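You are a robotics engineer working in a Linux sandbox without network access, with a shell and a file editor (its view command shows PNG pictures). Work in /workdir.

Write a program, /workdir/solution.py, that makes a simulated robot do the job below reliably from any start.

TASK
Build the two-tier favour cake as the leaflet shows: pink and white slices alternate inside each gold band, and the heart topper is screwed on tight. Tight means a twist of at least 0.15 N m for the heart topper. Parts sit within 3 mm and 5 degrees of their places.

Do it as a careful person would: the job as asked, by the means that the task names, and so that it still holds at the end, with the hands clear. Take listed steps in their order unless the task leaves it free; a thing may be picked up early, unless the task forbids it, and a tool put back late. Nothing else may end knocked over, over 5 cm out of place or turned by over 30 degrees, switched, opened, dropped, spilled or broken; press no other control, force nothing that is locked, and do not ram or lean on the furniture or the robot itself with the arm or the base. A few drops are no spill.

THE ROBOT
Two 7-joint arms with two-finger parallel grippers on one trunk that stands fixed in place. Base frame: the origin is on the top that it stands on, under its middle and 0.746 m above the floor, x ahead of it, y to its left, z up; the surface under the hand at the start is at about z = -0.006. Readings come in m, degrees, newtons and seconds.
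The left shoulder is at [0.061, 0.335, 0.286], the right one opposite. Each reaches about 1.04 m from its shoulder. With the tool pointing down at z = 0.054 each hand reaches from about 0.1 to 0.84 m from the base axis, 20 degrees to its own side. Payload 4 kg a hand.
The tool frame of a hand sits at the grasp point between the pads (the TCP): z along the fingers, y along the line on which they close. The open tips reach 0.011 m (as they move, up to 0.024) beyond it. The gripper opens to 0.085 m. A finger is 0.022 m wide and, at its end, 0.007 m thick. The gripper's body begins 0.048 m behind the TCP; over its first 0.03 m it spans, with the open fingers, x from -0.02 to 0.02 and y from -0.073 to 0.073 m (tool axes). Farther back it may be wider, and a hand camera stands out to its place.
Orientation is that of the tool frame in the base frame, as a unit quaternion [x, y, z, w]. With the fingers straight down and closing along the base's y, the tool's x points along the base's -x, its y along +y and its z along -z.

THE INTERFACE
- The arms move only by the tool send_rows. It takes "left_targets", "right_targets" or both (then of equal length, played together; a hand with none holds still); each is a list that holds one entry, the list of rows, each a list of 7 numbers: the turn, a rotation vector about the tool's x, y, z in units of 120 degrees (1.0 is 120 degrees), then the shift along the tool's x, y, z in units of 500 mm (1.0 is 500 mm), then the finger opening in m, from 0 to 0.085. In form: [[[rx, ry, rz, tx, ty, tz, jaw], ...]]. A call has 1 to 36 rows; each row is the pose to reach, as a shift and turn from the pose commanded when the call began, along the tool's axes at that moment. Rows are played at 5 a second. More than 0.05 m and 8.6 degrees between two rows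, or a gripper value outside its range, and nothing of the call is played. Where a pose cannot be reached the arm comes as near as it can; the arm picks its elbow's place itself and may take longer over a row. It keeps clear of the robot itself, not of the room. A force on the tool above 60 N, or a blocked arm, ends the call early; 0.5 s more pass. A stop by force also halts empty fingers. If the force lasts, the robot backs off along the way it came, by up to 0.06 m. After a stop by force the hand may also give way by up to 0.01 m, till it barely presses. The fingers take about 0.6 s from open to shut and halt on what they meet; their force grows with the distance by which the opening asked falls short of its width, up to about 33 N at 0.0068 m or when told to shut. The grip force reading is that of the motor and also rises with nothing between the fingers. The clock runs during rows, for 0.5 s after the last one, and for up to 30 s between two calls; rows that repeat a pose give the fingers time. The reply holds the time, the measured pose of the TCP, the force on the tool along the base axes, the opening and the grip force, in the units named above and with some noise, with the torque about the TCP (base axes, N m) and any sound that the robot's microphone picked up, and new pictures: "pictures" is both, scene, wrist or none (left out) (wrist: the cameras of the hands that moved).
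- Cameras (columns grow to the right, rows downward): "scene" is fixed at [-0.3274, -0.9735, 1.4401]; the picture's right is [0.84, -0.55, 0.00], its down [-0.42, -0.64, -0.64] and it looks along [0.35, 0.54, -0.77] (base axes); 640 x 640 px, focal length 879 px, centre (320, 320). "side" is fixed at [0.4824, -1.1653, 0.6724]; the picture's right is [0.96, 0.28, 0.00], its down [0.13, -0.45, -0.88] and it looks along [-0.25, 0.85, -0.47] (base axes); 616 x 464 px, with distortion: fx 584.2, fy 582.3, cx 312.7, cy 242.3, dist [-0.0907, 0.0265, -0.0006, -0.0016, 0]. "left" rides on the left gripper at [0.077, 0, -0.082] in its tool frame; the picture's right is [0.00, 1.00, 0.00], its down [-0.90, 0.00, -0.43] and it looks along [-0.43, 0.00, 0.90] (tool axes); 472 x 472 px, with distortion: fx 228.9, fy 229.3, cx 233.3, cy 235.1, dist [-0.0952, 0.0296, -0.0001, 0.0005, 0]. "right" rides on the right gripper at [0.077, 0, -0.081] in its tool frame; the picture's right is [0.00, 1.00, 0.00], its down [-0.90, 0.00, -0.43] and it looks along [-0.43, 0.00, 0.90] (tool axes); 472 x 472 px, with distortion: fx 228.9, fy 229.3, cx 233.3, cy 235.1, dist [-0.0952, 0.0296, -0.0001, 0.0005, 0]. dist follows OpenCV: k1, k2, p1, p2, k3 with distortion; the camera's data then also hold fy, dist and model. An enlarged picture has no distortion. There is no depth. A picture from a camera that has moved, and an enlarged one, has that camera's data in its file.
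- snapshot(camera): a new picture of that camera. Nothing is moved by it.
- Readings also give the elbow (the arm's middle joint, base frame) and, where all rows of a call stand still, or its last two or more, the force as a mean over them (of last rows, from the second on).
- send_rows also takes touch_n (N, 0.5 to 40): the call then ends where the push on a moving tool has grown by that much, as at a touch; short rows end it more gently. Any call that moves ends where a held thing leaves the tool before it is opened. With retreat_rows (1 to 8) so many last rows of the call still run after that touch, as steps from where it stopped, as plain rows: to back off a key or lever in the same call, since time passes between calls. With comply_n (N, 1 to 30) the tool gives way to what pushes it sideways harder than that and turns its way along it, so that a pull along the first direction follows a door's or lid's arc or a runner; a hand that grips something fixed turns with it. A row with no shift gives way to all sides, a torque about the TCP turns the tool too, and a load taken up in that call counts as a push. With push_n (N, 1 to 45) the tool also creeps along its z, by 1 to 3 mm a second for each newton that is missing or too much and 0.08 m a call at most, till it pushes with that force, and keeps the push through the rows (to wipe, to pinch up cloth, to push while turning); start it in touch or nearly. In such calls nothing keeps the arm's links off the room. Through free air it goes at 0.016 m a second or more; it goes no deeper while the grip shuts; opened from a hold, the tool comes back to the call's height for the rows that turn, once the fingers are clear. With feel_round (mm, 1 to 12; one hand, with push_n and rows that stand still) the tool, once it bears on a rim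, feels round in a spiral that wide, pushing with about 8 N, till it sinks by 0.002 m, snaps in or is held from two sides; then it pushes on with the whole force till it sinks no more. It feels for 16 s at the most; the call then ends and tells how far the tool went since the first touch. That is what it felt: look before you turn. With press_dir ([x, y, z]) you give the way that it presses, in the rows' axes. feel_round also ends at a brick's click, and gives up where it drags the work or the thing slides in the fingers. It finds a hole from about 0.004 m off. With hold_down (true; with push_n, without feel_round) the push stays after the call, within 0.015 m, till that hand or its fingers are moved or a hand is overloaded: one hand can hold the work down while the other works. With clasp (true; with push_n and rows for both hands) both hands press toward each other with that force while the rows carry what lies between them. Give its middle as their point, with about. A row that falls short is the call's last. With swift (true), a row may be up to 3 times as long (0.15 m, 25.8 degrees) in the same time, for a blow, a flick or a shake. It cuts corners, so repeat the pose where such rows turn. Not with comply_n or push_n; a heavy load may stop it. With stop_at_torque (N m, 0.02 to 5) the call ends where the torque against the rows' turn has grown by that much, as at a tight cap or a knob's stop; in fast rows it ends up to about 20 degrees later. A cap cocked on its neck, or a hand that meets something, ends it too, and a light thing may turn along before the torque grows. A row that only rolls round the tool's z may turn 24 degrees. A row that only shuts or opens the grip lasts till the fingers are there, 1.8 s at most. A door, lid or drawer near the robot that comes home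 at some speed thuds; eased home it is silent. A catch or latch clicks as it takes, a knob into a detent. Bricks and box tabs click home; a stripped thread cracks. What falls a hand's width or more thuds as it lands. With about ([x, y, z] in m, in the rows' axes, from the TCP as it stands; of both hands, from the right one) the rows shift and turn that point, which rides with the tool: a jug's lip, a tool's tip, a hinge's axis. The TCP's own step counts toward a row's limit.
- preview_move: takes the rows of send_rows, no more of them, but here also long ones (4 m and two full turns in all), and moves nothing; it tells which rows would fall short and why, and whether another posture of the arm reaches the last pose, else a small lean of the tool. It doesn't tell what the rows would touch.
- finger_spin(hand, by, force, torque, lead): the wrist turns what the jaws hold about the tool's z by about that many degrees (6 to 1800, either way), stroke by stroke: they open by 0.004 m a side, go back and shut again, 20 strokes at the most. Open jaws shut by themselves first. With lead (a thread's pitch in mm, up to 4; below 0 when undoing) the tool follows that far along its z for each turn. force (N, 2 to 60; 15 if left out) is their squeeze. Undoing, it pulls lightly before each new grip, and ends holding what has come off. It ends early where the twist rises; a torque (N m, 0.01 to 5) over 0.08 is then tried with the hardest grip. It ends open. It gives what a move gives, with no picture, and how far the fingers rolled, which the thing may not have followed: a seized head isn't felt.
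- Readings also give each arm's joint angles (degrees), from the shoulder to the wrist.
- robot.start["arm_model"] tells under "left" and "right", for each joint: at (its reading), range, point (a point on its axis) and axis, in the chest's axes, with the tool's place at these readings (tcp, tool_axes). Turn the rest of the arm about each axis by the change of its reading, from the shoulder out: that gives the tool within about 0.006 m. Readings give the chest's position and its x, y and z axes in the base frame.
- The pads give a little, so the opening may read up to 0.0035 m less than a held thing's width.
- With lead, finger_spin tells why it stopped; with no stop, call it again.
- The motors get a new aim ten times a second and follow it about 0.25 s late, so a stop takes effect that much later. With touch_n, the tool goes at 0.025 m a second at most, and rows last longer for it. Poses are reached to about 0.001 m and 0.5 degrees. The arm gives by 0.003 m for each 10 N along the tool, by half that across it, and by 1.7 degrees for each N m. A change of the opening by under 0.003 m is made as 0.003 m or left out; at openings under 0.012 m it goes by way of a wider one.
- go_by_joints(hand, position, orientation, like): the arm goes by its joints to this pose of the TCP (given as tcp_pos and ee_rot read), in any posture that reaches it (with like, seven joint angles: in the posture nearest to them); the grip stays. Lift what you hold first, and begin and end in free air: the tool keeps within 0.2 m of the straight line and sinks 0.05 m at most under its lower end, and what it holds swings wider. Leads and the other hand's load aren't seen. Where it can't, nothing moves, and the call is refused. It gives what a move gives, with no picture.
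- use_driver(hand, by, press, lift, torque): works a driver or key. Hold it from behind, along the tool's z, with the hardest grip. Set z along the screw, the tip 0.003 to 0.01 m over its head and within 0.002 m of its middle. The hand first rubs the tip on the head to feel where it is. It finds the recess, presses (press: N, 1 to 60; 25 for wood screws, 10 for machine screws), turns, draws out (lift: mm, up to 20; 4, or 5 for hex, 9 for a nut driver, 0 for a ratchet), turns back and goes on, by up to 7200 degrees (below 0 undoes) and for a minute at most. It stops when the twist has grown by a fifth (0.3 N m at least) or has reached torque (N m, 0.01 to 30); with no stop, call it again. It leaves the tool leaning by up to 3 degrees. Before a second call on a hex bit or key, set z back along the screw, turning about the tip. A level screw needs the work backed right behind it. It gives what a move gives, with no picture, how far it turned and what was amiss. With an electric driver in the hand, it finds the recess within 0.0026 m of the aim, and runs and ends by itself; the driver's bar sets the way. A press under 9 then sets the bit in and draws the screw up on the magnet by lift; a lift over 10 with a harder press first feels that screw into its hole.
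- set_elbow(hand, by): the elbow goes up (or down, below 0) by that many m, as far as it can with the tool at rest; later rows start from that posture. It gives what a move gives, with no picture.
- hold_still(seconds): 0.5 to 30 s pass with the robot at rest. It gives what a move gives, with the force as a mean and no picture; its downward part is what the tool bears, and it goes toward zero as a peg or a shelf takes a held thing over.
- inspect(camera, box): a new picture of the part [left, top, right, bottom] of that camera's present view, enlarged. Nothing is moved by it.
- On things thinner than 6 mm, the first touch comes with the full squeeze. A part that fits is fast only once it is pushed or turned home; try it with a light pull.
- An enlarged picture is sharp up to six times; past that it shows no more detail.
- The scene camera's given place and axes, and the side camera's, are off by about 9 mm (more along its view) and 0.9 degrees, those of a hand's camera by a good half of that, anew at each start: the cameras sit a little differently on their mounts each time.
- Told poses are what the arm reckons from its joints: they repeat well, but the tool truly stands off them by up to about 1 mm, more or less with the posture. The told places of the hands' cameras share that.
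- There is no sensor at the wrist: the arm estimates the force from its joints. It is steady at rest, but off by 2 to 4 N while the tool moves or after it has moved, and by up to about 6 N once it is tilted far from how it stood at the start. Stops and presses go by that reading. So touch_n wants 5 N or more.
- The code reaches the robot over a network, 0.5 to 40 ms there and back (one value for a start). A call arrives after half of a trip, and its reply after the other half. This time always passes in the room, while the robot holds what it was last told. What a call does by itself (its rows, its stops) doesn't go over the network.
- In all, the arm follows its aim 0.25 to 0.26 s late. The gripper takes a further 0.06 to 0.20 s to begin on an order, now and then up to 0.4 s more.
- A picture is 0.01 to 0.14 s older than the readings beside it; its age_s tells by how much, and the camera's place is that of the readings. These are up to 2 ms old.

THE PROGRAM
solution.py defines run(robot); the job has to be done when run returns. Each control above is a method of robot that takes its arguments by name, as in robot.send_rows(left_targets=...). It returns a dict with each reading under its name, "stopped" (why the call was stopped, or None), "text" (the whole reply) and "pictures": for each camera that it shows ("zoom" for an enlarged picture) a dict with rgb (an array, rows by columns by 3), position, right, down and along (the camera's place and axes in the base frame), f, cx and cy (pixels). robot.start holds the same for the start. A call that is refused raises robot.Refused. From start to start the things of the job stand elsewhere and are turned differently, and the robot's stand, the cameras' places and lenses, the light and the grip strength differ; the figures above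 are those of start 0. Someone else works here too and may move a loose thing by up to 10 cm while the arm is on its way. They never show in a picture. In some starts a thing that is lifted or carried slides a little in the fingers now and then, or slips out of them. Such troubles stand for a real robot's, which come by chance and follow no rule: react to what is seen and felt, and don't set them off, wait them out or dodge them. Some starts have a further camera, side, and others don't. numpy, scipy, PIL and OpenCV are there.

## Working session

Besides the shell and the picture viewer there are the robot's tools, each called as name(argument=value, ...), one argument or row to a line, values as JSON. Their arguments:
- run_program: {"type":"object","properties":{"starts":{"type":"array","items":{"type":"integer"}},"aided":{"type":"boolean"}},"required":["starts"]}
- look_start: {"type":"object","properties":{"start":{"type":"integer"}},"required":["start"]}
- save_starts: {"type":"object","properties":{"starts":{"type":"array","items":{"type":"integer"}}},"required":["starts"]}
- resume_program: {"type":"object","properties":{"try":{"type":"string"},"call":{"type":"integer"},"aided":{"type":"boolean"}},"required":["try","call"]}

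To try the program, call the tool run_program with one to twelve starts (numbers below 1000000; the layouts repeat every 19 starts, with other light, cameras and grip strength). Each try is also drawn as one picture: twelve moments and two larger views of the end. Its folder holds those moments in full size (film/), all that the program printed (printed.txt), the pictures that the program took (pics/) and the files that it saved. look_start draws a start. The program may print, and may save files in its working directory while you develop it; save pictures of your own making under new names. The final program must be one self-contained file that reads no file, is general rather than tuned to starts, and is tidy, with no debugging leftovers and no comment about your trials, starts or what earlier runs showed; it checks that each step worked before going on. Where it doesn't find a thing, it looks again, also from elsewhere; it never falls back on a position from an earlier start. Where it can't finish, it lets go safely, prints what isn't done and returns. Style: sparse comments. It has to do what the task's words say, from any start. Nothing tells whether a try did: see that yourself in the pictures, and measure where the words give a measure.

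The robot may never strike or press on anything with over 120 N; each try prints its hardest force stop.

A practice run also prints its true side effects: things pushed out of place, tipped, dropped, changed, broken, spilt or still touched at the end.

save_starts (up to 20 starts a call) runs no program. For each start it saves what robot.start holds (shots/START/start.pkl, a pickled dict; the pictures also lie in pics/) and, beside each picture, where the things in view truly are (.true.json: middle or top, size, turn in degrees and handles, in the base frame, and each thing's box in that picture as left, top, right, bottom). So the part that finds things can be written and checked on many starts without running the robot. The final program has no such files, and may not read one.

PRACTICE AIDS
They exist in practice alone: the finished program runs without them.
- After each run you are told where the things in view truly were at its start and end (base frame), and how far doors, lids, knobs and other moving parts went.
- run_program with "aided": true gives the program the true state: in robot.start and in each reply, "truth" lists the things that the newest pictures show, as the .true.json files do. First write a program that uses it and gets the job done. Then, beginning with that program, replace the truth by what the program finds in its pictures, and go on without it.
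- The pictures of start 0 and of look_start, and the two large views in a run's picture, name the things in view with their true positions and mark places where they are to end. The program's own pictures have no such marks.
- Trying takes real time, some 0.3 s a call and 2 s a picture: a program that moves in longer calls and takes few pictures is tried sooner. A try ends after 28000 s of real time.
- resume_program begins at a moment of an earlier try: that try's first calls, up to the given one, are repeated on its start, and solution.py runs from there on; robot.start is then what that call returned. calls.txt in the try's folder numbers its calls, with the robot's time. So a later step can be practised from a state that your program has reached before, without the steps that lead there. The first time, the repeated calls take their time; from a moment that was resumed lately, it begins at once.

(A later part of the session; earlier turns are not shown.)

```bash
cd /workdir/dev && ls ../runs | tail -12 && wc -l src/*.py && cat lg.sh && H=30 ./lg.sh 045 | cut -c1-200 | head -230
```

```text
044_start71
044_start73
045_start74
045_start75
045_start76
045_start77
045_start78
045_start79
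045_start80
045_start81
045_start82
045_start83
  314 src/a_geometry.py
  468 src/b_vision.py
  182 src/c_arm.py
   89 src/d_plan.py
  782 src/e_job.py
 1835 total
#!/bin/bash
# lg.sh run [from to]: digest, or the log between two calls
if [ -n "$2" ]; then awk -F'[][]' -v a=$2 -v b=$3 '$2>=a&&$2<=b' /workdir/runs/$1/log.txt | grep -v STOP | sed 's/  */ /g; s/-0\. /0 /g; s/\. / /g' | cut -c1-${W:-130}; exit; fi
for d in /workdir/runs/$1*; do echo "== $(basename $d) $(grep STATE $d/log.txt | tail -1) $(tail -1 $d/log.txt)"; grep -E "TROUBLE|SLIDE|NO PLAN|TEXT|CRASH|lacking \[\(|CHECK|OVER" $d/log.txt | grep -v -E "can: row 1$|SLIDE|NO PLAN red" | sed 's/  */ /g; s/the force on the tool changed.*/touch/; s/; the commanded.*//' | cut -c1-170 | head -${H:-12}; done
== 045_start74 [687] STATE 687 0 21 [748] real 1731 cpu 194
[71] TEXT heard: thud
[72] CHECK RELEASE gold large band row 19 [ 53. -108. 208.8]
[72] TROUBLE the right hand did not get there (released)
[79] CHECK stray gold large band [355.4 27.7 7.8] [ -0.1 -10.1 -179.7] 1.00
[91] TROUBLE the right hand did not get there (stopped in row 4 (right hand): the held thing left the tool
[112] TROUBLE the left hand did not get there (stopped in row 7 (left hand): the held thing left the tool
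[121] CHECK stray gold large band [364.9 64.5 7.6] [ -1.1 5.2 -90.1] 0.99
[121] CHECK stray gold large band [364.9 64.6 7.6] [ 0.9 4.8 -45.2] 0.99
[198] TEXT heard: thud
[199] CHECK RELEASE pink large slice row 23 [ -8.7 -67.4 142.5]
[199] TROUBLE the left hand did not get there (released)
[235] CHECK oncake pink large slice [207.3 73.6 28. ] [-14.2 -12.9 -97.4] 0.97
[235] CHECK seated pink large slice [ 8.2 -0.1 11.5] [ 0.2 -16.9 -1.1]
[250] TROUBLE the left hand did not get there (stopped in row 17 (left hand): touch
[373] OVER turned -6.9
[373] OVER 0.0/0.0/0.0 m0.77 | 0.7/-0.1/-0.3 m0.97 | 1.0/-0.1/-0.3 m0.94 | 1.2/-0.1/-0.2 m0.99 | 0.7/-0.1/-0.0 m0.89 | 1.2/-0.0/-0.3 m0.98 | 0.9/-0.0/-0.1 m0.99 | 1.5/-0.
[456] CHECK RELEASE pink small slice row 21 [ 46.4 -5.6 197.7]
[456] TROUBLE the left hand did not get there (released)
[477] CHECK stray pink small slice [509.2 -34.3 16. ] [ -8. -109.1 -94.4] 0.49
[492] CHECK oncake pink small slice [260.6 130.7 100.2] [ -1.3 -30.8 -6.2] 0.89
[492] CHECK seated pink small slice [10.2 1.8 10.7] [ 0.5 -30.8 0.5]
[509] CHECK RELEASE pink small slice row 5 [186.9 1.7 96.6]
[654] TROUBLE there is no place to put the red heart topper down
[740] CHECK tight
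[747] OVER turned -5.5
[747] OVER 0.3/-0.1/0.0 m0.77 | 1.7/-0.9/0.4 m0.88 | 0.5/-0.1/0.1 m0.97 | 1.7/-0.2/-0.4 m0.91 | 1.0/-0.1/-0.2 m0.86 | 0.8/-0.1/0.1 m0.94 | 0.7/-0.1/-0.1 m0.99 | 0.9/-0.1/
== 045_start75 [127] STATE 127 17 4 [200] real 551 cpu 111
[73] TEXT heard: thud
[74] CHECK RELEASE gold large band row 9 [ 82.5 -112.7 209.5]
[74] TROUBLE the right hand did not get there (released)
[82] CHECK stray gold large band [397.3 -68. 0.9] [-1.8 7.8 89.5] 1.00
[82] CHECK stray gold large band [397.3 -68. 1. ] [ -7.5 -5.3 -134.4] 1.00
[139] TEXT heard: thud
[140] CHECK RELEASE pink large slice row 14 [ 61.9 16.1 248. ]
[140] TROUBLE the left hand did not get there (released)
[150] CHECK stray pink large slice [320.1 97.1 24.6] [ 60.7 -70.3 -42.4] 0.91
[150] CHECK stray pink large slice [320.2 101.6 19.2] [ 62.7 -69.7 -41.6] 0.65
[150] CHECK seated pink large slice [11.7 2.2 16.3] [ 62.6 -68.2 -39.7]
[150] NO PLAN pink large slice [320.1 97.1]
[150] NO PLAN pink large slice [320.1 97.1]
[150] TROUBLE the pink large slice cannot be reached
[158] CHECK stray pink large slice [318.2 92.9 20.7] [ 58.6 -70. -44.7] 0.87
[158] CHECK stray pink large slice [318.1 92.8 20.4] [ 58.5 -70. -44.8] 0.87
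[161] CHECK stray pink large slice [320. 97. 24.5] [ 60.7 -70.3 -42.5] 0.91
[163] CHECK seated pink large slice [11.7 2.1 16.2] [ 62.6 -68.2 -39.8]
[163] NO PLAN pink large slice [320. 97.]
[163] NO PLAN pink large slice [320. 97.]
[163] TROUBLE the pink large slice cannot be reached
[172] CHECK stray pink large slice [330.5 101.4 10.8] [ 58.5 -72.2 -41.3] 0.74
[176] CHECK stray pink large slice [319. 95.9 23.3] [ 60.3 -70.3 -43.2] 0.97
[176] CHECK stray pink large slice [318.9 96. 22.7] [ 60.4 -70.3 -43.5] 0.93
[176] CHECK seated pink large slice [10.7 1. 15. ] [ 62.2 -68.2 -40.5]
[176] NO PLAN pink large slice [319. 95.9]
[176] NO PLAN pink large slice [319. 95.9]
[176] TROUBLE the pink large slice cannot be reached
[180] CHECK seated pink large slice [10.6 1. 14.4] [ 62.2 -68.1 -40.8]
[180] NO PLAN pink large slice [318.9 96. ]
== 045_start76 [641] STATE 641 1 20 [644] real 1233 cpu 141
[250] OVER turned -2.8
[250] OVER 0.0/0.0/0.0 m0.80 | 0.5/0.2/0.2 m0.94 | 0.9/0.2/0.1 m1.00 | 0.6/0.2/0.2 m1.00 | 0.7/0.1/0.2 m0.99 | 0.4/0.2/0.0 m0.93 | 0.7/0.2/0.1 m0.96 | 0.3/0.1/-0.1 m0.99 
[295] CHECK RELEASE pink short pillar row 2 [ 9.3 -0. 193.1]
[295] TROUBLE the pink short pillar does not go onto the rod
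[302] CHECK stray pink short pillar [ 502.1 -332.7 4.9] [-65.7 67.7 69.2] 0.72
[302] CHECK stray pink short pillar [ 502.2 -332.7 4.8] [-66. 67.7 69.1] 0.72
[302] CHECK stray pink short pillar [ 474.6 -328.4 5.4] [-66.5 67.6 69.8] 0.21
[306] CHECK stray pink short pillar [ 545.4 -141.3 5.6] [ 61.6 70.1 -65. ] 0.44
[306] CHECK stray pink short pillar [ 550.4 -140.6 6.3] [ 74.6 70.2 -70.1] 0.51
[310] CHECK stray pink short pillar [ 568.1 -133.5 5.7] [ 82.4 68.4 -73.5] 0.34
[323] CHECK stray pink short pillar [536.9 -14.2 5.6] [-43.6 87.6 40. ] 0.64
[323] CHECK stray pink short pillar [541.5 -17.5 5.5] [-43.9 87. 40.1] 0.58
[327] CHECK stray pink short pillar [564.4 -9.8 5.1] [-76.5 65.8 75. ] 0.44
[327] CHECK stray pink short pillar [ 570.9 -133.5 4.5] [ 83.5 63.4 -78.9] 0.43
[336] CHECK stray pink short pillar [536.4 -15.7 5.8] [-42.1 89.4 37.2] 0.75
[336] CHECK stray pink short pillar [536. -15.3 5.7] [-43.3 89.1 38.3] 0.64
[343] CHECK oncake pink short pillar [271.7 -10.3 100.1] [-0. -0. -2.8] 0.92
[489] CHECK RELEASE pink small slice row 2 [ 44.6 -2.5 154.2]
[512] TEXT heard: thud
[512] CHECK RELEASE red heart topper row 1 [ 0.6 -1.1 206.5]
[512] TROUBLE the right hand did not get there (released)
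[521] CHECK stray red heart topper [ 262.1 -154.5 7.7] [-47.1 75.5 38.5] 0.55
[521] CHECK stray red heart topper [ 266.1 -156.6 7.1] [-87.6 -13.5 -59.5] 0.47
[521] CHECK stray red heart topper [ 262.6 -154.7 8.1] [-86.1 -48.7 -95.4] 0.82
[526] CHECK stray red heart topper [ 262.6 -154.8 6.8] [-43. 75.9 46.9] 0.82
[526] CHECK stray red heart topper [ 262.8 -155.2 6.8] [-54.8 68.1 33.9] 0.56
[526] CHECK stray red heart topper [ 262.7 -154.9 6.8] [-54.2 66.8 32.8] 0.67
[531] CHECK stray red heart topper [ 263.2 -154.5 6.9] [-86.2 -48.5 -95.3] 0.95
[531] CHECK stray red heart topper [ 262.2 -154.6 5.7] [-90.9 -33.6 -88.4] 0.38
[531] CHECK stray red heart topper [ 262.1 -154.2 5.9] [-90.6 -34. -89.5] 0.36
== 045_start77 [569] STATE 569 0 21 [627] real 1389 cpu 110
[255] OVER turned 10.7
[255] OVER 0.0/0.0/0.0 m0.70 | 0.6/-0.0/-0.1 m0.81 | 0.9/-0.1/-0.4 m1.00 | 0.5/-0.0/0.4 m0.98 | 0.4/-0.1/-0.1 m0.92 | 0.5/-0.1/0.2 m0.93 | 0.7/-0.1/0.5 m0.98 | 0.7/-0.1/0
[322] CHECK RELEASE gold small band row 2 [ -6.6 55.1 121.9]
[446] TEXT heard: thud
[447] CHECK RELEASE pink small slice row 18 [ -0.6 -9.2 238.6]
[447] TROUBLE the right hand did not get there (released)
[451] NO PLAN pink small slice [ 434.2 -292.7]
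[451] NO PLAN pink small slice [ 434.2 -292.7]
[464] CHECK RELEASE pink small slice row 14 [ 112.3 -188.1 141.2]
[464] TROUBLE the right hand did not get there (released)
[519] TEXT heard: thud
[520] CHECK RELEASE red heart topper row 9 [ 28.1 -91.1 183.7]
[520] TROUBLE the right hand did not get there (released)
[621] CHECK tight
[626] OVER turned 10.4
[626] OVER 0.4/-0.1/0.0 m0.77 | 0.7/-0.6/0.5 m0.86 | 0.9/-0.1/-0.1 m0.88 | 0.8/-0.3/-0.1 m0.89 | 0.7/-0.2/0.1 m0.99 | 1.5/-0.2/-0.2 m0.92 | 0.9/-0.2/-0.0 m0.93 | 2.1/-0.1
== 045_start78 [588] STATE 588 8 13 [823] real 2340 cpu 624
[61] lacking [('small slice', 'white')]
[172] CHECK RELEASE pink large slice row 9 [ 63.6 1. 107.2]
[172] TROUBLE the left hand did not get there (released)
[179] CHECK stray white small slice [569.2 211.8 13.9] [ -25. -106.3 -107.6] 0.44
[184] CHECK stray white small slice [349.4 66.6 14.1] [-29.6 -85.5 63.2] 0.41
[203] CHECK stray white small slice [ 577.3 -144.1 13.9] [ 40.2 -113.1 110.9] 0.40
[209] CHECK oncake pink large slice [316.6 30.2 24.7] [ 0.2 -16.6 3.4] 0.96
[209] CHECK seated pink large slice [ 7.7 -0.4 10.7] [ -0.1 -16.6 1.9]
[264] TEXT heard: thud
[265] CHECK RELEASE pink large slice row 13 [ 65.4 1.4 194.9]
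[265] TROUBLE the left hand did not get there (released)
[302] CHECK oncake pink large slice [293.6 67.6 9.3] [-0. -0. 46.6] 0.45
[314] TROUBLE the left hand did not get there (out of reach)
[316] TROUBLE the left hand did not get there (out of reach)
[318] TROUBLE the left hand did not get there (out of reach)
[364] CHECK oncake pink large slice [312.6 34.2 22.4] [-8.2 -9.2 7.9] 0.53
[383] CHECK RELEASE white large slice row 0 [ 45. 47. 135.4]
[383] TROUBLE the left hand did not get there (released)
[418] CHECK oncake pink large slice [311.1 35.1 13. ] [-0. -0. 13.4] 0.76
[424] CHECK oncake white large slice
[424] CHECK seated pink large slice [ 2.4 4.5 -1. ] [-0. -0. 11.9]
[486] TROUBLE no large slice is in sight
[494] CHECK stray white large slice [350.3 142.1 22.9] [-78.2 65. 82.1] 0.97
[494] CHECK stray white large slice [350.3 142.1 22.9] [-78.2 65. 82.1] 0.97
[538] OVER turned 1.8
[538] OVER 0.0/0.0/0.0 m0.70 | 0.1/-0.0/-0.1 m0.94 | 0.7/-0.0/-0.3 m0.98 | 0.3/-0.0/-0.6 m0.84 | 0.5/0.1/0.0 m0.93 | 0.8/0.0/-0.7 m0.94 | 0.2/0.2/-0.1 m0.97 | 0.6/0.1/-0.
[600] CHECK RELEASE gold small band row 15 [-48. -24.6 207.4]
[600] TROUBLE the right hand did not get there (released)
[616] CHECK stray white small slice [ 562. -146.2 14. ] [ 93.2 -18.5 29.2] 0.41
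[624] CHECK stray white small slice [575.7 221.8 14.4] [ -2.1 -89.5 -100.6] 0.38
== 045_start79 [622] STATE 622 0 21 [678] real 1431 cpu 142
[71] TROUBLE the right hand did not get there (stopped in row 5 (right hand): the held thing left the tool
[92] TEXT heard: thud
[93] CHECK RELEASE gold large band row 28 [-16.6 -70.6 209.6]
[93] TROUBLE the right hand did not get there (released)
[115] CHECK stray gold large band [266.9 84.6 7.8] [ 1.9 -4.1 -135. ] 0.99
[115] CHECK stray gold large band [266.9 84.6 7.7] [ -4.1 3.8 179.7] 0.99
[115] CHECK seated gold large band [-12.7 7.8 4.4] [ 2.2 -3.9 -127.3]
[310] OVER turned -7.7
[310] OVER 0.0/0.0/0.0 m0.87 | 0.4/0.0/-0.0 m0.98 | 0.9/-0.0/-0.3 m0.96 | 0.3/-0.0/-0.4 m0.91 | 0.7/0.0/0.2 m0.99 | 0.6/0.0/0.2 m1.00 | 0.4/-0.0/-0.3 m0.99 | 0.2/-0.0/0.0
[485] TEXT heard: thud
[486] CHECK RELEASE pink small slice row 13 [-14.7 -56.2 235.9]
[486] TROUBLE the right hand did not get there (released)
[495] CHECK stray pink small slice [ 252.7 -124.4 7.5] [ 86.5 79.4 114.7] 0.85
[495] CHECK stray pink small slice [ 252.8 -124.5 7.6] [ 86.5 79.5 114.6] 0.87
[495] CHECK stray pink small slice [ 250.6 -120.9 7.3] [-20.4 89. 28.1] 0.84
[500] CHECK stray pink small slice [ 247.5 -118.1 7.2] [ 80.9 83.2 102.1] 0.70
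[500] CHECK stray pink small slice [ 247.1 -117.3 6.5] [-97.3 30.6 -69.1] 0.78
[500] CHECK stray pink small slice [ 247.2 -117.5 6.6] [-97.5 30.2 -69.4] 0.79
[505] CHECK stray pink small slice [ 250.9 -121.4 6.1] [-20.3 89. 28.1] 0.83
[505] CHECK stray pink small slice [ 252.1 -122.5 10. ] [ 81.9 83.5 112. ] 0.63
[505] CHECK stray pink small slice [ 252.5 -124.2 8.3] [ 85. 83.7 114.1] 0.61
[511] CHECK stray pink small slice [ 251.2 -121.9 7.7] [-91.4 28.5 -66.7] 0.90
[511] CHECK stray pink small slice [ 253.8 -125.4 7.8] [ 87.2 72.1 115. ] 0.91
[511] CHECK stray pink small slice [ 250.7 -121.7 8.1] [-19.8 88.8 28.2] 0.95
[555] TROUBLE the pink small slice has been moved
[574] CHECK RELEASE pink small slice row 2 [-14. 33.3 151.4]
[595] CHECK RELEASE red heart topper row 2 [ 102.3 -258.9 58.9]
[671] CHECK tight
[677] OVER turned -5.8
[677] OVER 1.3/-0.0/0.0 m0.58 | 0.3/-0.1/0.1 m0.88 | 0.8/0.1/-0.2 m0.92 | 0.5/0.2/0.0 m0.99 | 0.6/0.1/0.3 m0.93 | 0.5/0.1/-0.7 m0.94 | 0.5/0.2/-0.1 m0.92 | 0.1/0.1/1.0 m0
== 045_start80 [701] STATE 701 0 21 [781] real 1949 cpu 272
[95] CHECK RELEASE white large slice row 8 [-42. 158.8 175.3]
[95] TROUBLE the left hand did not get there (released)
[108] CHECK stray white large slice [158.6 99. 14.7] [ 89.3 -16.2 18.7] 0.96
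[108] CHECK stray white large slice [158.6 99. 14.7] [ 89.3 -16.2 18.7] 0.96
[108] CHECK stray white large slice [152.6 98.2 24.7] [ 67.4 68.4 -66.6] 0.55
[230] CHECK RELEASE white large slice row 13 [ 36.5 71.4 174.9]
[230] TROUBLE the left hand did not get there (released)
[257] NO PLAN white large slice [158.6 99. ]
[276] NO PLAN white large slice [158.6 99. ]
[280] TROUBLE the white large slice has been moved
[288] CHECK stray white large slice [306.8 -7.2 19.7] [-59.3 76.1 64.1] 0.90
[288] CHECK stray white large slice [307.5 -8.8 20.8] [-61.2 76.9 61.9] 0.60
[298] TROUBLE the white large slice sits badly in the hand
[302] TROUBLE the white large slice sits badly in the hand
[311] TROUBLE the white large slice has been moved
[349] CHECK RELEASE white large slice row 1 [-99.1 166.1 128.7]
[359] TROUBLE the white large slice has been moved
[386] OVER turned 12.7
[386] OVER 0.0/0.0/0.0 m0.83 | 0.5/0.1/-0.1 m0.98 | 1.0/0.2/0.5 m0.99 | 0.6/0.2/0.0 m1.00 | 0.4/0.1/0.1 m0.97 | 0.8/0.1/0.4 m0.98 | 1.3/0.3/0.2 m0.96 | 0.3/0.1/0.3 m1.00 
[560] CHECK seated white small slice [-0.2 -0.6 -0.1] [-0. 0. 4.2]
[560] CHECK seated white small slice [-0.2 -0.6 -0.1] [-0. 0. 4.2]
[576] CHECK RELEASE white small slice row 0 [ 12.9 43.5 182.7]
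[576] TROUBLE the right hand did not get there (released)
[608] CHECK stray white small slice [501.9 48.2 11.1] [ 64.1 109.3 122.6] 0.37
[615] CHECK oncake white small slice [241.6 -64.6 95.8] [ 13.1 -18.5 73.7] 0.76
[615] CHECK seated white small slice [ 6.4 0.4 11.3] [ -0.4 -21.1 1.9]
[754] CHECK tight
[759] OVER turned 14.4
[759] OVER 0.7/-0.1/0.0 m0.64 | 1.0/-0.1/1.3 m0.89 | 0.6/-0.3/-1.2 m0.90 | 1.0/-0.3/-0.3 m0.94 | 0.8/-0.3/-0.2 m0.91 | 1.8/-0.2/0.5 m0.90 | 2.5/0.0/0.6 m0.61 | 0.9/-0.2/-
[774] CHECK reseated white small slice
== 045_start81 [435] STATE 435 11 10 [670] real 1930 cpu 515
[118] CHECK RELEASE white large slice row 8 [-41.4 -48.9 107. ]
[118] TROUBLE the left hand did not get there (released)
[152] CHECK oncake white large slice [ 239.4 -142.9 21.7] [ -19.3 -9.9 -129.2] 0.99
[152] CHECK seated white large slice [10. 3.7 12.1] [ 0.7 -17.3 0.1]
[186] TEXT heard: thud
[187] CHECK RELEASE white large slice row 16 [ 84.7 117.4 246.2]
[187] TROUBLE the left hand did not get there (released)
[204] TROUBLE the white large slice is not where it was
[239] TROUBLE the white large slice is not where it was
[254] TROUBLE the white large slice is not where it was
[293] TROUBLE the white large slice is not where it was
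[309] TROUBLE the white large slice is not where it was
[357] CHECK RELEASE pink large slice row 3 [ 64.2 5.6 121.4]
[357] TROUBLE the left hand did not get there (released)
[394] CHECK oncake pink large slice [339.8 -84.9 21.3] [ 0.9 -16.5 6.4] 0.98
[394] CHECK seated pink large slice [ 8.1 2.2 11.7] [ 0.3 -16.5 1.9]
[446] TEXT heard: thud
[447] CHECK RELEASE pink large slice row 17 [ 4.3 -62.2 193.6]
[447] TROUBLE the right hand did not get there (released)
[484] CHECK oncake pink large slice [ 281.2 -149.7 19.6] [ -6.4 -5.4 -87.4] 0.62
[484] TROUBLE no large slice is in sight
[520] CHECK oncake pink large slice [ 281.7 -146. 9.3] [ -0. -0. -84.5] 0.56
[520] TROUBLE no large slice is in sight
[558] CHECK oncake pink large slice [ 280.7 -149.2 19.6] [ -6.7 -4.5 -87.9] 0.61
[558] TROUBLE no large slice is in sight
[595] CHECK oncake pink large slice [ 280.9 -149.2 20.2] [ -6.9 -4.7 -87.9] 0.62
[595] TROUBLE no large slice is in sight
[631] CHECK oncake pink large slice [ 281.8 -146. 8.1] [ -0. -0. -85.] 0.59
[631] TROUBLE no large slice is in sight
[667] CHECK oncake pink large slice [ 280.7 -149.5 19.5] [ -6.7 -4.8 -87.7] 0.61
```

```bash
cd /workdir/dev && sed -n 1,400p src/e_job.py
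```

```text
# ---------------------------------------------------------------- the job

LOOKOUTS = (((0.30, 0.38, 0.25), -90, 0), ((0.40, 0.22, 0.24), -165, 10), ((0.32, 0.06, 0.24), -135, -5),
            ((0.24, 0.08, 0.26), 0, -5), ((0.28, 0.32, 0.26), 10, 0), ((0.33, 0.18, 0.26), 80, 15))
STOCK = {(BOARD, "white"): 1, (LONG_PILLAR, "white"): 1, (LARGE_BAND, "gold"): 1, (LARGE_SLICE, "pink"): 4,
         (LARGE_SLICE, "white"): 4, (PLATE, "white"): 1, (SHORT_PILLAR, "pink"): 1, (SMALL_BAND, "gold"): 1,
         (SMALL_SLICE, "pink"): 3, (SMALL_SLICE, "white"): 3, (TOPPER, "red"): 1}
STEPS = (LONG_PILLAR, LARGE_BAND, LARGE_SLICE, PLATE, SHORT_PILLAR, SMALL_BAND, SMALL_SLICE, TOPPER)
SEAT_HEIGHT = dict(zip((BOARD, *STEPS), np.array([0, 17, 13.5, 17, 83, 106, 87, 90, 142]) * MM))
FLOOR = {LARGE_SLICE: BOARD, SMALL_SLICE: PLATE}
PERCHES = [pose((5 * MM, 0, 10 * MM), (roll * DEG, -pitch * DEG, 0)) for roll in (0, -14, 14) for pitch in (10, 22)]
HOVER = 70 * MM
CLEAR_OF_HEART = 48 * MM
SNUG = 0.3  # N m; well over what is asked, as the reading wanders
FREE_STROKES = 5  # then a longer one seats the topper without a pause
GIVES_WAY = 0.5 * MM  # after a touch
HOPELESS = 14
PATIENCE = 9


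class Job:
    def __init__(self, robot):
        self.robot = robot
        self.arms = Arm(robot, "left"), Arm(robot, "right")
        self.loose, self.cake, self.area, self.tried = [], [], None, Counter()
        self.held, self.H, self.held_width, self.came_from = None, np.eye(4), 0.0, []
        self.cake_lost, self.tight, self.tries = False, False, 0
        self.turned = table_turn(robot.start["pictures"]["scene"])  # the leaflet has pink at twelve o'clock

    # ---- what is where

    def others(self, *parts):
        return [p for p in self.loose + self.cake if p not in parts]

    def built(self, kind):
        return [p for p in self.cake if p.kind is kind]

    def lacking(self, kind, colour):
        return STOCK[kind, colour] - sum(p.kind is kind and p.colour == colour for p in self.others())

    def adopt(self, parts):
        """Takes the parts into account; where that makes one too many, the least certain goes."""
        for part in sorted(parts, key=lambda p: -p.match):
            group = self.cake if part.kind is BOARD else self.loose
            if not any(overlap(part, p) for p in self.others()):
                group.append(part)
                if self.lacking(part.kind, part.colour) < 0:
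                    group.remove(min((p for p in group if str(p) == str(part)), key=lambda p: p.match - 0.05 * (p is part)))

    def refresh(self, view):
        """Forgets the loose parts that are no longer where they were, and looks for all that is lacking."""
        for part in list(self.loose):
            if apart(part.T, view.T) < 0.25:
                match, shown = fit([view], [replace(part)], self.others(part), freedom(part, 2, 0.5), (3, 2, 1.5))
                if shown > 0.7 and match < 0.45:
                    self.loose.remove(part)
        kinds = {kind for kind, colour in STOCK if self.lacking(kind, colour)} | {p.kind for p in self.loose if p.match < 0.8}
        self.adopt(detect(view, self.arm.table, [k for k in KINDS if k in kinds], self.others()))

    def look_from(self, lookout, higher=0.0):
        (x, y, z), facing, tilt = lookout
        self.arm.opening = OPEN
        self.travel(tool_pose((x, self.arm.side * y, z + higher), self.arm.side * facing * DEG, tilt * DEG))
        return self.arm.view()

    def survey(self):
        for arm in self.arms:
            self.use(arm)
            views = []
            for higher in (0, 0.03):
                views += [self.look_from(lookout, higher) for lookout in LOOKOUTS]
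                arm.eye, table, parts, agreement = calibrate(views, arm.mount, arm.table)
                if agreement > 0.6:
                    break
            if agreement < 0.45:
                raise Trouble(f"the {arm.name} camera could not be calibrated")
            self.set_level(table - arm.table)
            arm.table = table
            self.adopt([p for p in parts if p.match > 0.7])
            for view in views:
                view.aim(arm.mount @ arm.eye)
                self.refresh(view)
        self.search(0.03)
        if not self.cake:
            raise Trouble("no cake board is in sight")
        self.area = cv2.convexHull(cloud_of(self.others())[:, :2].astype(np.float32))
        for arm in self.arms:
            self.use(arm)
            self.feel_level()

    def feel_level(self):
        """Touches the board, as pictures hardly tell a lower table from a camera that sits higher."""
        arm, board = self.arm, self.cake[0]
        bearing, arm.opening = arm.polar(board.T)[1], 15 * MM
        point = board.T[:3, 3] + apply(spin(bearing), (72 * MM, 0, BOARD.height + tip_reach(arm.opening)))
        self.travel(tool_pose(point + 10 * MM * UP, bearing))
        for _ in range(3):
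            touched = arm.play([tool_pose(point - 7 * MM * UP, bearing)], step=1 * MM, touch_n=6)
            error = arm.T[2, 3] - point[2] - GIVES_WAY
            if touched and abs(error) < 5 * MM:
                arm.eye = inv(arm.mount) @ shift(z=-error) @ arm.mount @ arm.eye
                arm.table += error
                self.set_level(error)
                break
        arm.move(raised(arm.aim, 10 * MM))

    def search(self, higher=0.0):
        """Looks round till every part is accounted for; doubtful finds count only if nothing better turns up."""
        doubtful = []
        for arm, lookout in product(sorted(self.arms, key=lambda a: a is not self.arm), LOOKOUTS):
            if self.cake_lost or any(self.lacking(*sort) for sort in STOCK):
                self.use(arm)
                view = self.look_from(lookout, higher)
                self.cake_lost = self.cake_lost and self.place_cake(view, afresh=True) < 0.5
                self.refresh(view)
                for sort in STOCK if self.area is not None else ():
                    doubtful += self.strays(view, *sort) if self.lacking(*sort) else []
                self.adopt([p for p in doubtful if p.match > 0.9 and self.lacking(p.kind, p.colour)])
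        for kind, colour in STOCK if self.area is not None and not self.cake_lost else ():
            if self.lacking(kind, colour) and kind is self.undone()[0]:
                doubtful += self.strays_on_cake(kind, colour)
        self.adopt([p for p in doubtful if p.match > 0.7 and self.lacking(p.kind, p.colour)])

    def strays(self, view, kind, colour):
        """What may be a lacking part, toppled on the table, each checked in an enlarged view."""
        known = self.others()
        found = detect_toppled(view, self.arm.table, kind, colour, known, self.area)
        for part in found:
            part.match, _ = fit([self.arm.zoom(part)], [part], known, freedom(part, 2, 0.5), (2, 1.5, 1, 1))
        return found

    def strays_on_cake(self, kind, colour):
        """What may be a lacking part that has come down on the cake."""
        wide, close = zip(*[(self.arm.view(), self.arm.zoom(*self.cake)) for _ in self.stand_over()])
        seats = [T for sort in STOCK if sort[0] is kind for T in self.free_seats(*sort)]
        hints = [raised(T, 4 * MM * (kind is TOPPER)) for T in (seats if kind.period else seats[:1])]
        hints += [T @ perch for T in seats for perch in PERCHES if kind in SLICES]
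        return detect_on_cake(wide, close, kind, colour, self.cake, hints)

    def stand_over(self):
        """Holds the camera over the cake, first on one side and then on the other."""
        top = raised(self.cake[0].T, 0.233 if self.built(PLATE) else 0.2)
        self.use(min(self.arms, key=lambda arm: arm.polar(top)[0] + 0.1 * (arm is not self.arm)))
        self.arm.opening = OPEN
        for twist in (-75 * DEG, 75 * DEG):
            self.travel(tool_pose(top[:3, 3], self.arm.polar(top)[1] + twist))
            yield

    def on_cake(self, T):
        return apart(T, self.cake[0].T) < BOARD.radius - 10 * MM

    def set_level(self, by):
        for part in self.others():
            part.T = raised(part.T, by)

    def measure(self, part, reach=3, rise=0.8):
        """Finds a resting part exactly, in an enlarged view."""
        view, trials = self.arm.zoom(part), []
        turns = [part.T @ spin(a) for a in np.arange(1, 8 * (part.kind is TOPPER)) * np.pi / 8]
        for T in (part.T, *turns, *(shift(x, y) @ part.T for x, y in circle(2.5 * MM, 6))):
            for aside, up, bonus in ((reach, rise, 0.1), (reach, 0.1, 0.05), (1.2, 0.1, 0)):
                trial = replace(part, T=T)
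                trial.match, _ = fit([view], [trial], self.others(part), freedom(part, aside, up),
                                     np.minimum(aside, (aside, aside, 2, 1.5, 1, 1)))
                floats = 0 if part.leans() else np.clip(abs(trial.T[2, 3] - part.T[2, 3]) / MM - 1.2, 0, 2)
                trials.append((trial.match + bonus - 0.15 * floats - 0.1 * (T is not part.T), trial))
            if max(merit for merit, _ in trials) > 0.85:
                break
        best = max(trials, key=lambda t: t[0])[1]
        if best.match < 0.5:
            if part in self.loose:
                self.loose.remove(part)
            raise Trouble(f"the {part} is not where it was")
        part.T = best.T

    def measure_held(self):
        """Finds how the part sits in the hand now; tells whether it has slid."""
        part = self.held
        if not self.holding():
            raise Trouble(f"the {part} has slipped out")
        part.T = self.arm.T @ self.H
        view = self.arm.zoom(part, margin=12 * MM)
        best = fit_held(view, replace(part, T=view.tool @ self.H), self.cake if part.kind in BANDS else [])
        if best.match < 0.55:
            raise Trouble(f"the {part} sits badly in the hand")
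        slide = inv(view.tool @ self.H) @ best.T
        part.T, self.H = best.T, inv(view.tool) @ best.T
        return np.linalg.norm(slide[:3, 3]) > 1.8 * MM or np.linalg.norm(rotvec(slide)) > 1.8 * DEG

    def bring(self, T):
        """Carries the held part to T, and sees that it is there."""
        self.travel(self.carrying(T))
        for _ in range(3):
            if not self.measure_held():
                break
            self.arm.move(self.carrying(T), step=6 * MM, turn=3 * DEG)

    def place_cake(self, view, afresh=False):
        """Fits all that is built to the view, from where it stood or from wherever the view suggests."""
        board, table = self.cake[0], self.arm.table
        spots, fits = [board.T] + [shift(x, y) @ board.T for x, y in circle(3 * MM, 6)], []
        for kind, level in ((BOARD, 0), (LARGE_BAND, SEAT_HEIGHT[LARGE_BAND])):
            if afresh and self.built(kind):
                spots += guesses(view, kind, table + level, table_colour(view, table))
        for spot in spots:
            cake = [replace(p, T=shift(*np.r_[spot[:2, 3], table] - board.T[:3, 3]) @ p.T) for p in self.cake]
            hiding = [p for p in cake if p.kind.period] + self.loose + [self.held] * bool(self.held)
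            match, shown = fit([view], [p for p in cake if not p.kind.period], hiding, freedom(board, 3, 0.1),
                               (4, 4, 3, 2, 1.5, 1, 1))
            if spot is board.T or match > max(fits[0][0] + 0.15, 0.5) and shown > 0.08:
                fits.append((match, cake[0].T[:3, 3] - board.T[:3, 3]))
                if match > 0.6 and not afresh:
                    break
        match, moved = max(fits, key=lambda f: f[0])
        for part in self.cake:
            part.T = shift(*moved) @ part.T
        return match

    def measure_cake(self, kinds):
        """Finds the cake exactly, and then its built parts of these kinds."""
        view = self.arm.zoom(*self.cake)
        matches = [self.place_cake(view)]
        for part in (p for p in self.cake if p.kind in kinds):
            hiding = self.others(part) + [self.held] * bool(self.held)
            matches.append(fit([view], [part], hiding, freedom(part, 0.7, 0.1), (1.5, 1.5, 1, 1))[0] - 0.1)
        if max(matches) < 0.5:
            self.cake_lost = self.place_cake(self.arm.view(), afresh=True) < 0.5
            raise Trouble("the board is not where it was")

    def holding(self):
        return self.held is not None and self.arm.width > 0.4 * self.held_width

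    def seat(self, kind, turn):
        """Where a part belongs on the cake, turned that way about the rod."""
        upper = kind in (SMALL_BAND, SMALL_SLICE)
        guides = self.built(PLATE if upper else BOARD)
        if kind in SLICES:
            guides += self.built(SMALL_BAND if upper else LARGE_BAND)
        x, y = np.mean([p.T[:2, 3] for p in guides], axis=0)
        T = shift(x, y, self.cake[0].T[2, 3] + SEAT_HEIGHT[kind]) @ spin(turn)
        return T @ shift(x=kind.rose_at + 0.4 * MM) if kind in SLICES else T

    def seats(self, kind, colour):
        count, first, step = (2 * STOCK[kind, colour], colour == "white", 2) if kind in SLICES else (24, 0, 1)
        return [self.seat(kind, self.turned + k * 2 * np.pi / count) for k in range(first, count, step)]

    def free_seats(self, kind, colour):
        return [T for T in self.seats(kind, colour) if all(apart(T, p.T) > 15 * MM for p in self.built(kind))]

    def free_spots(self, part, goals, rest=np.eye(4)):
        """Poses on the table at which a part may wait for a better grip: those from which the goals are handiest."""
        others, solids = self.others(part), Solids([(part.kind.shape, rest)])
        cloud, places = cloud_of(others), []
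        for x, y in product(np.arange(0.14, 0.41, 0.02), np.arange(-0.44, 0.45, 0.02)):
            T = shift(x, y, self.arm.table)
            room = cv2.pointPolygonTest(self.area, (x, y), True) - part.kind.radius - 10 * MM
            if room > 0 and not any(overlap(replace(part, T=T), p) for p in others):
                gap = min(clearance(solids, T @ spin(a), cloud) for a in np.arange(8) * 45 * DEG)
                strain = min(arm.strain(tool_pose((x, y, 0.1), arm.polar(T)[1])) for arm in self.arms)
                places += [(strain + apart(T, part.T) - 30 * min(gap, 40 * MM), T)] * bool(gap > 6 * MM)
        chosen = []
        for _, T in sorted(places, key=lambda place: place[0]):
            chosen += [T] * all(apart(T, other) > 50 * MM for other in chosen)
        spots = [T @ spin(a) @ rest for T in chosen[:6] for a in np.arange(12) * 30 * DEG]
        efforts = np.round([self.effort(replace(part, T=T), goals) for T in spots], 1)
        return [spots[i] for i in np.argsort(efforts, kind="stable")[:30] if efforts[i] < HOPELESS] or spots

    # ---- moving

    def switch(self, arm):
        self.set_level(arm.table - self.arm.table)
        self.arm = arm

    def park(self, arm):
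        if apart(arm.aim, arm.rest) > 0.02:
            self.switch(arm)
            self.travel(arm.rest)

    def use(self, arm):
        self.park(self.arms[arm is self.arms[0]])
        self.switch(arm)
        arm.unwind() if arm.flipped() else arm.lift_elbow()

    def travel(self, goal):
        """Goes there; if the arm flips round on the way, it is set right and goes once more."""
        arm, step = self.arm, 0.03 if self.held else 0.045
        stop = arm.play(self.way_to(goal), step=step, rest=2)
        if not stop and arm.flipped() and any(abs(arm.reading("joint angles")[[0, 4]]) > (140, 100)):
            arm.aim = arm.T
            arm.unwind()
            stop = arm.play(self.way_to(goal), step=step, rest=2)
        arm.expect(goal, stop)

    def way_to(self, goal):
        """A path over the top of everything, and no higher."""
        arm, load = self.arm, [(self.held.kind.shape, self.H)] if self.held else []
        placed = [(hand_shape(round(w, 3)), np.eye(4)) for w in (arm.width, max(arm.width, arm.opening))] + load
        body = np.vstack([apply(T, shape.cloud) for shape, T in placed])
        hang = -min((body @ T[2, :3]).min() for T in (arm.aim, goal))
        solids, cloud = Solids(placed), cloud_of(self.others())
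        for height in arm.table + hang + np.arange(80 if self.cake else 180, 215, 12) * MM:
            path = arm.route(arm.aim, goal, height)
            tall = cloud[cloud[:, 2] > height - hang - 15 * MM]
            if all(clearance(solids, T, tall) > 14 * MM for A, B in zip(path, path[1:-1])
                   for T in [A] + between(A, B, 0.015)):
                break
        return path

    def options(self, part, goals):
        """The ways to take a part to one of the goals that leave the fingers room, easiest first."""
        kind, plans = part.kind, []
        cloud, starts = cloud_of(self.others(part)), alike_poses(part)
        to_cake = self.on_cake(goals[0])
        carry = goals[0][2, 3] + HOVER if kind in SLICES or not to_cake else self.arm.table + ROD_TOP + 15 * MM

        def ends(arm, grip, poses, room):
            """The poses at which the hand fits with that grip, each with the strain of it."""
            tools = [(T @ grip.G, T) for T in poses]
            strains = [(max(arm.strain(raised(tool, z)) for z in (0, max(carry - T[2, 3], HOVER))), tool, T)
                       for tool, T in tools if from_above(tool)]
            fitting = ((strain, T) for strain, tool, T in sorted(strains, key=lambda s: s[0])
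                       if strain < 10 and self.fits(grip.width + room, tool, cloud))
            return list(islice(fitting, 4))

        # Grips are looked at from the cheapest on, and only as far as plans are asked for.
        ways = [(grip.cost + 0.2 * (arm is not self.arm) + 0.4 * self.tried[arm, grip], arm, grip)
                for arm, grip in product(self.arms, grips(kind)) if not (kind is TOPPER and to_cake and grip.tilt)]
        for cost, arm, grip in sorted(ways, key=lambda way: way[0]) + [(np.inf, None, None)]:
            plans.sort(key=lambda plan: plan.cost)
            while plans and plans[0].cost <= min(cost, HOPELESS):
                yield plans.pop(0)
            if takes := arm and ends(arm, grip, starts, self.room_to_take(part)):
                plans += [Plan(cost + a + b, arm, grip, part, start, goal)
                          for (a, start), (b, goal) in product(takes, ends(arm, grip, goals, ROOM_TO_LEAVE))]

    def room_to_take(self, part):
        return 7 * MM if part.kind in SLICES and self.on_cake(part.T) else 11 * MM

    def fits(self, opening, tool, cloud, gap=1.5 * MM):
        """Whether the hand keeps clear of the table, of these points and of what stands round the work."""
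        opening, table = round(opening, 3), self.arm.table
        low = [p[:2].tolist() for p in apply(tool, ((0.097, 0, -0.11), (-0.055, 0, -0.11))) if p[2] < table + 0.085]
        return (from_above(tool) and apply(tool, hand_shape(opening).cloud)[:, 2].min() > table + gap
                and all(cv2.pointPolygonTest(self.area, xy, True) > -10 * MM for xy in low)
                and clearance(hand_solids(opening), tool, cloud) > gap)

    def effort(self, part, goals):
        return next((plan.cost for plan in self.options(part, goals)), HOPELESS)

    def plan(self, part, goals):
        """The easiest of these ways that the arm confirms it can reach."""
        beyond, table = set(), self.arm.table
        for plan in self.options(part, goals):
            arm, take, leave = plan.arm, plan.start @ plan.grip.G, plan.goal @ plan.grip.G
            ends = [(arm, plan.grip, id(T)) for T in (plan.start, plan.goal)]
            if len(beyond) > 20:
                break
            if beyond.isdisjoint(ends):
                if arm is not self.arm or not beyond:
                    self.use(arm)
                there = arm.route(arm.aim, take, take[2, 3] + HOVER)
                if arm.reaches(there + arm.route(take, leave, 0.2)):
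                    part.T, plan.goal = (raised(T, arm.table - table) for T in (plan.start, plan.goal))
                    return plan
                beyond.add(ends[arm.reaches(there)])
        return None

    def errands(self, parts):
        """Parts with their seats, in the order to try; slices are paired off, the most awkward pair first."""
        kind, pairs = parts[0].kind, []
        for colour in {p.colour for p in parts} if kind in SLICES else ():
            alike, seats = [p for p in parts if p.colour == colour], self.free_seats(kind, colour)
            costs = np.array([[self.effort(part, [seat]) for seat in seats] for part in alike])
            pairs += [(costs[i, j], alike[i], [seats[j]]) for i, j in zip(*linear_sum_assignment(costs ** 2))]
        return ([pair[1:] for pair in sorted(pairs, key=lambda pair: -pair[0])]
                + [(part, self.free_seats(kind, part.colour)) for part in parts])

    def grasp(self, part, grip):
        arm = self.arm
        self.tried[arm, grip] += 1
        arm.opening = grip.width + self.room_to_take(part)
        self.travel(raised(part.T @ grip.G, HOVER))
        self.refresh(arm.view())
        if part not in self.loose:
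            raise Trouble(f"the {part} has been moved")
        planned = part.T
        self.measure(part, 4)
        if np.linalg.norm(rotvec(inv(planned) @ part.T)) > 15 * DEG:
            raise Trouble(f"the {part} has been turned")
        fingertips = apply(part.T @ grip.G, [(x, 0, tip_reach(grip.width)) for x in (-11 * MM, 11 * MM)])
        across = (part.T @ grip.G)[:3, 1]
        clear = (cloud_of([part])[:, 2].max() - fingertips[:, 2].min()) * (UP - across * across[2])
        arm.move(shift(*clear + 4 * MM * UP) @ part.T @ grip.G, step=0.02, rest=2)
        self.measure(part)
        arm.move(shift(*clear) @ part.T @ grip.G, part.T @ grip.G, step=4 * MM, touch_n=8)
        arm.set_jaws(0)
        if abs(arm.width - grip.width) > 3.5 * MM:
```

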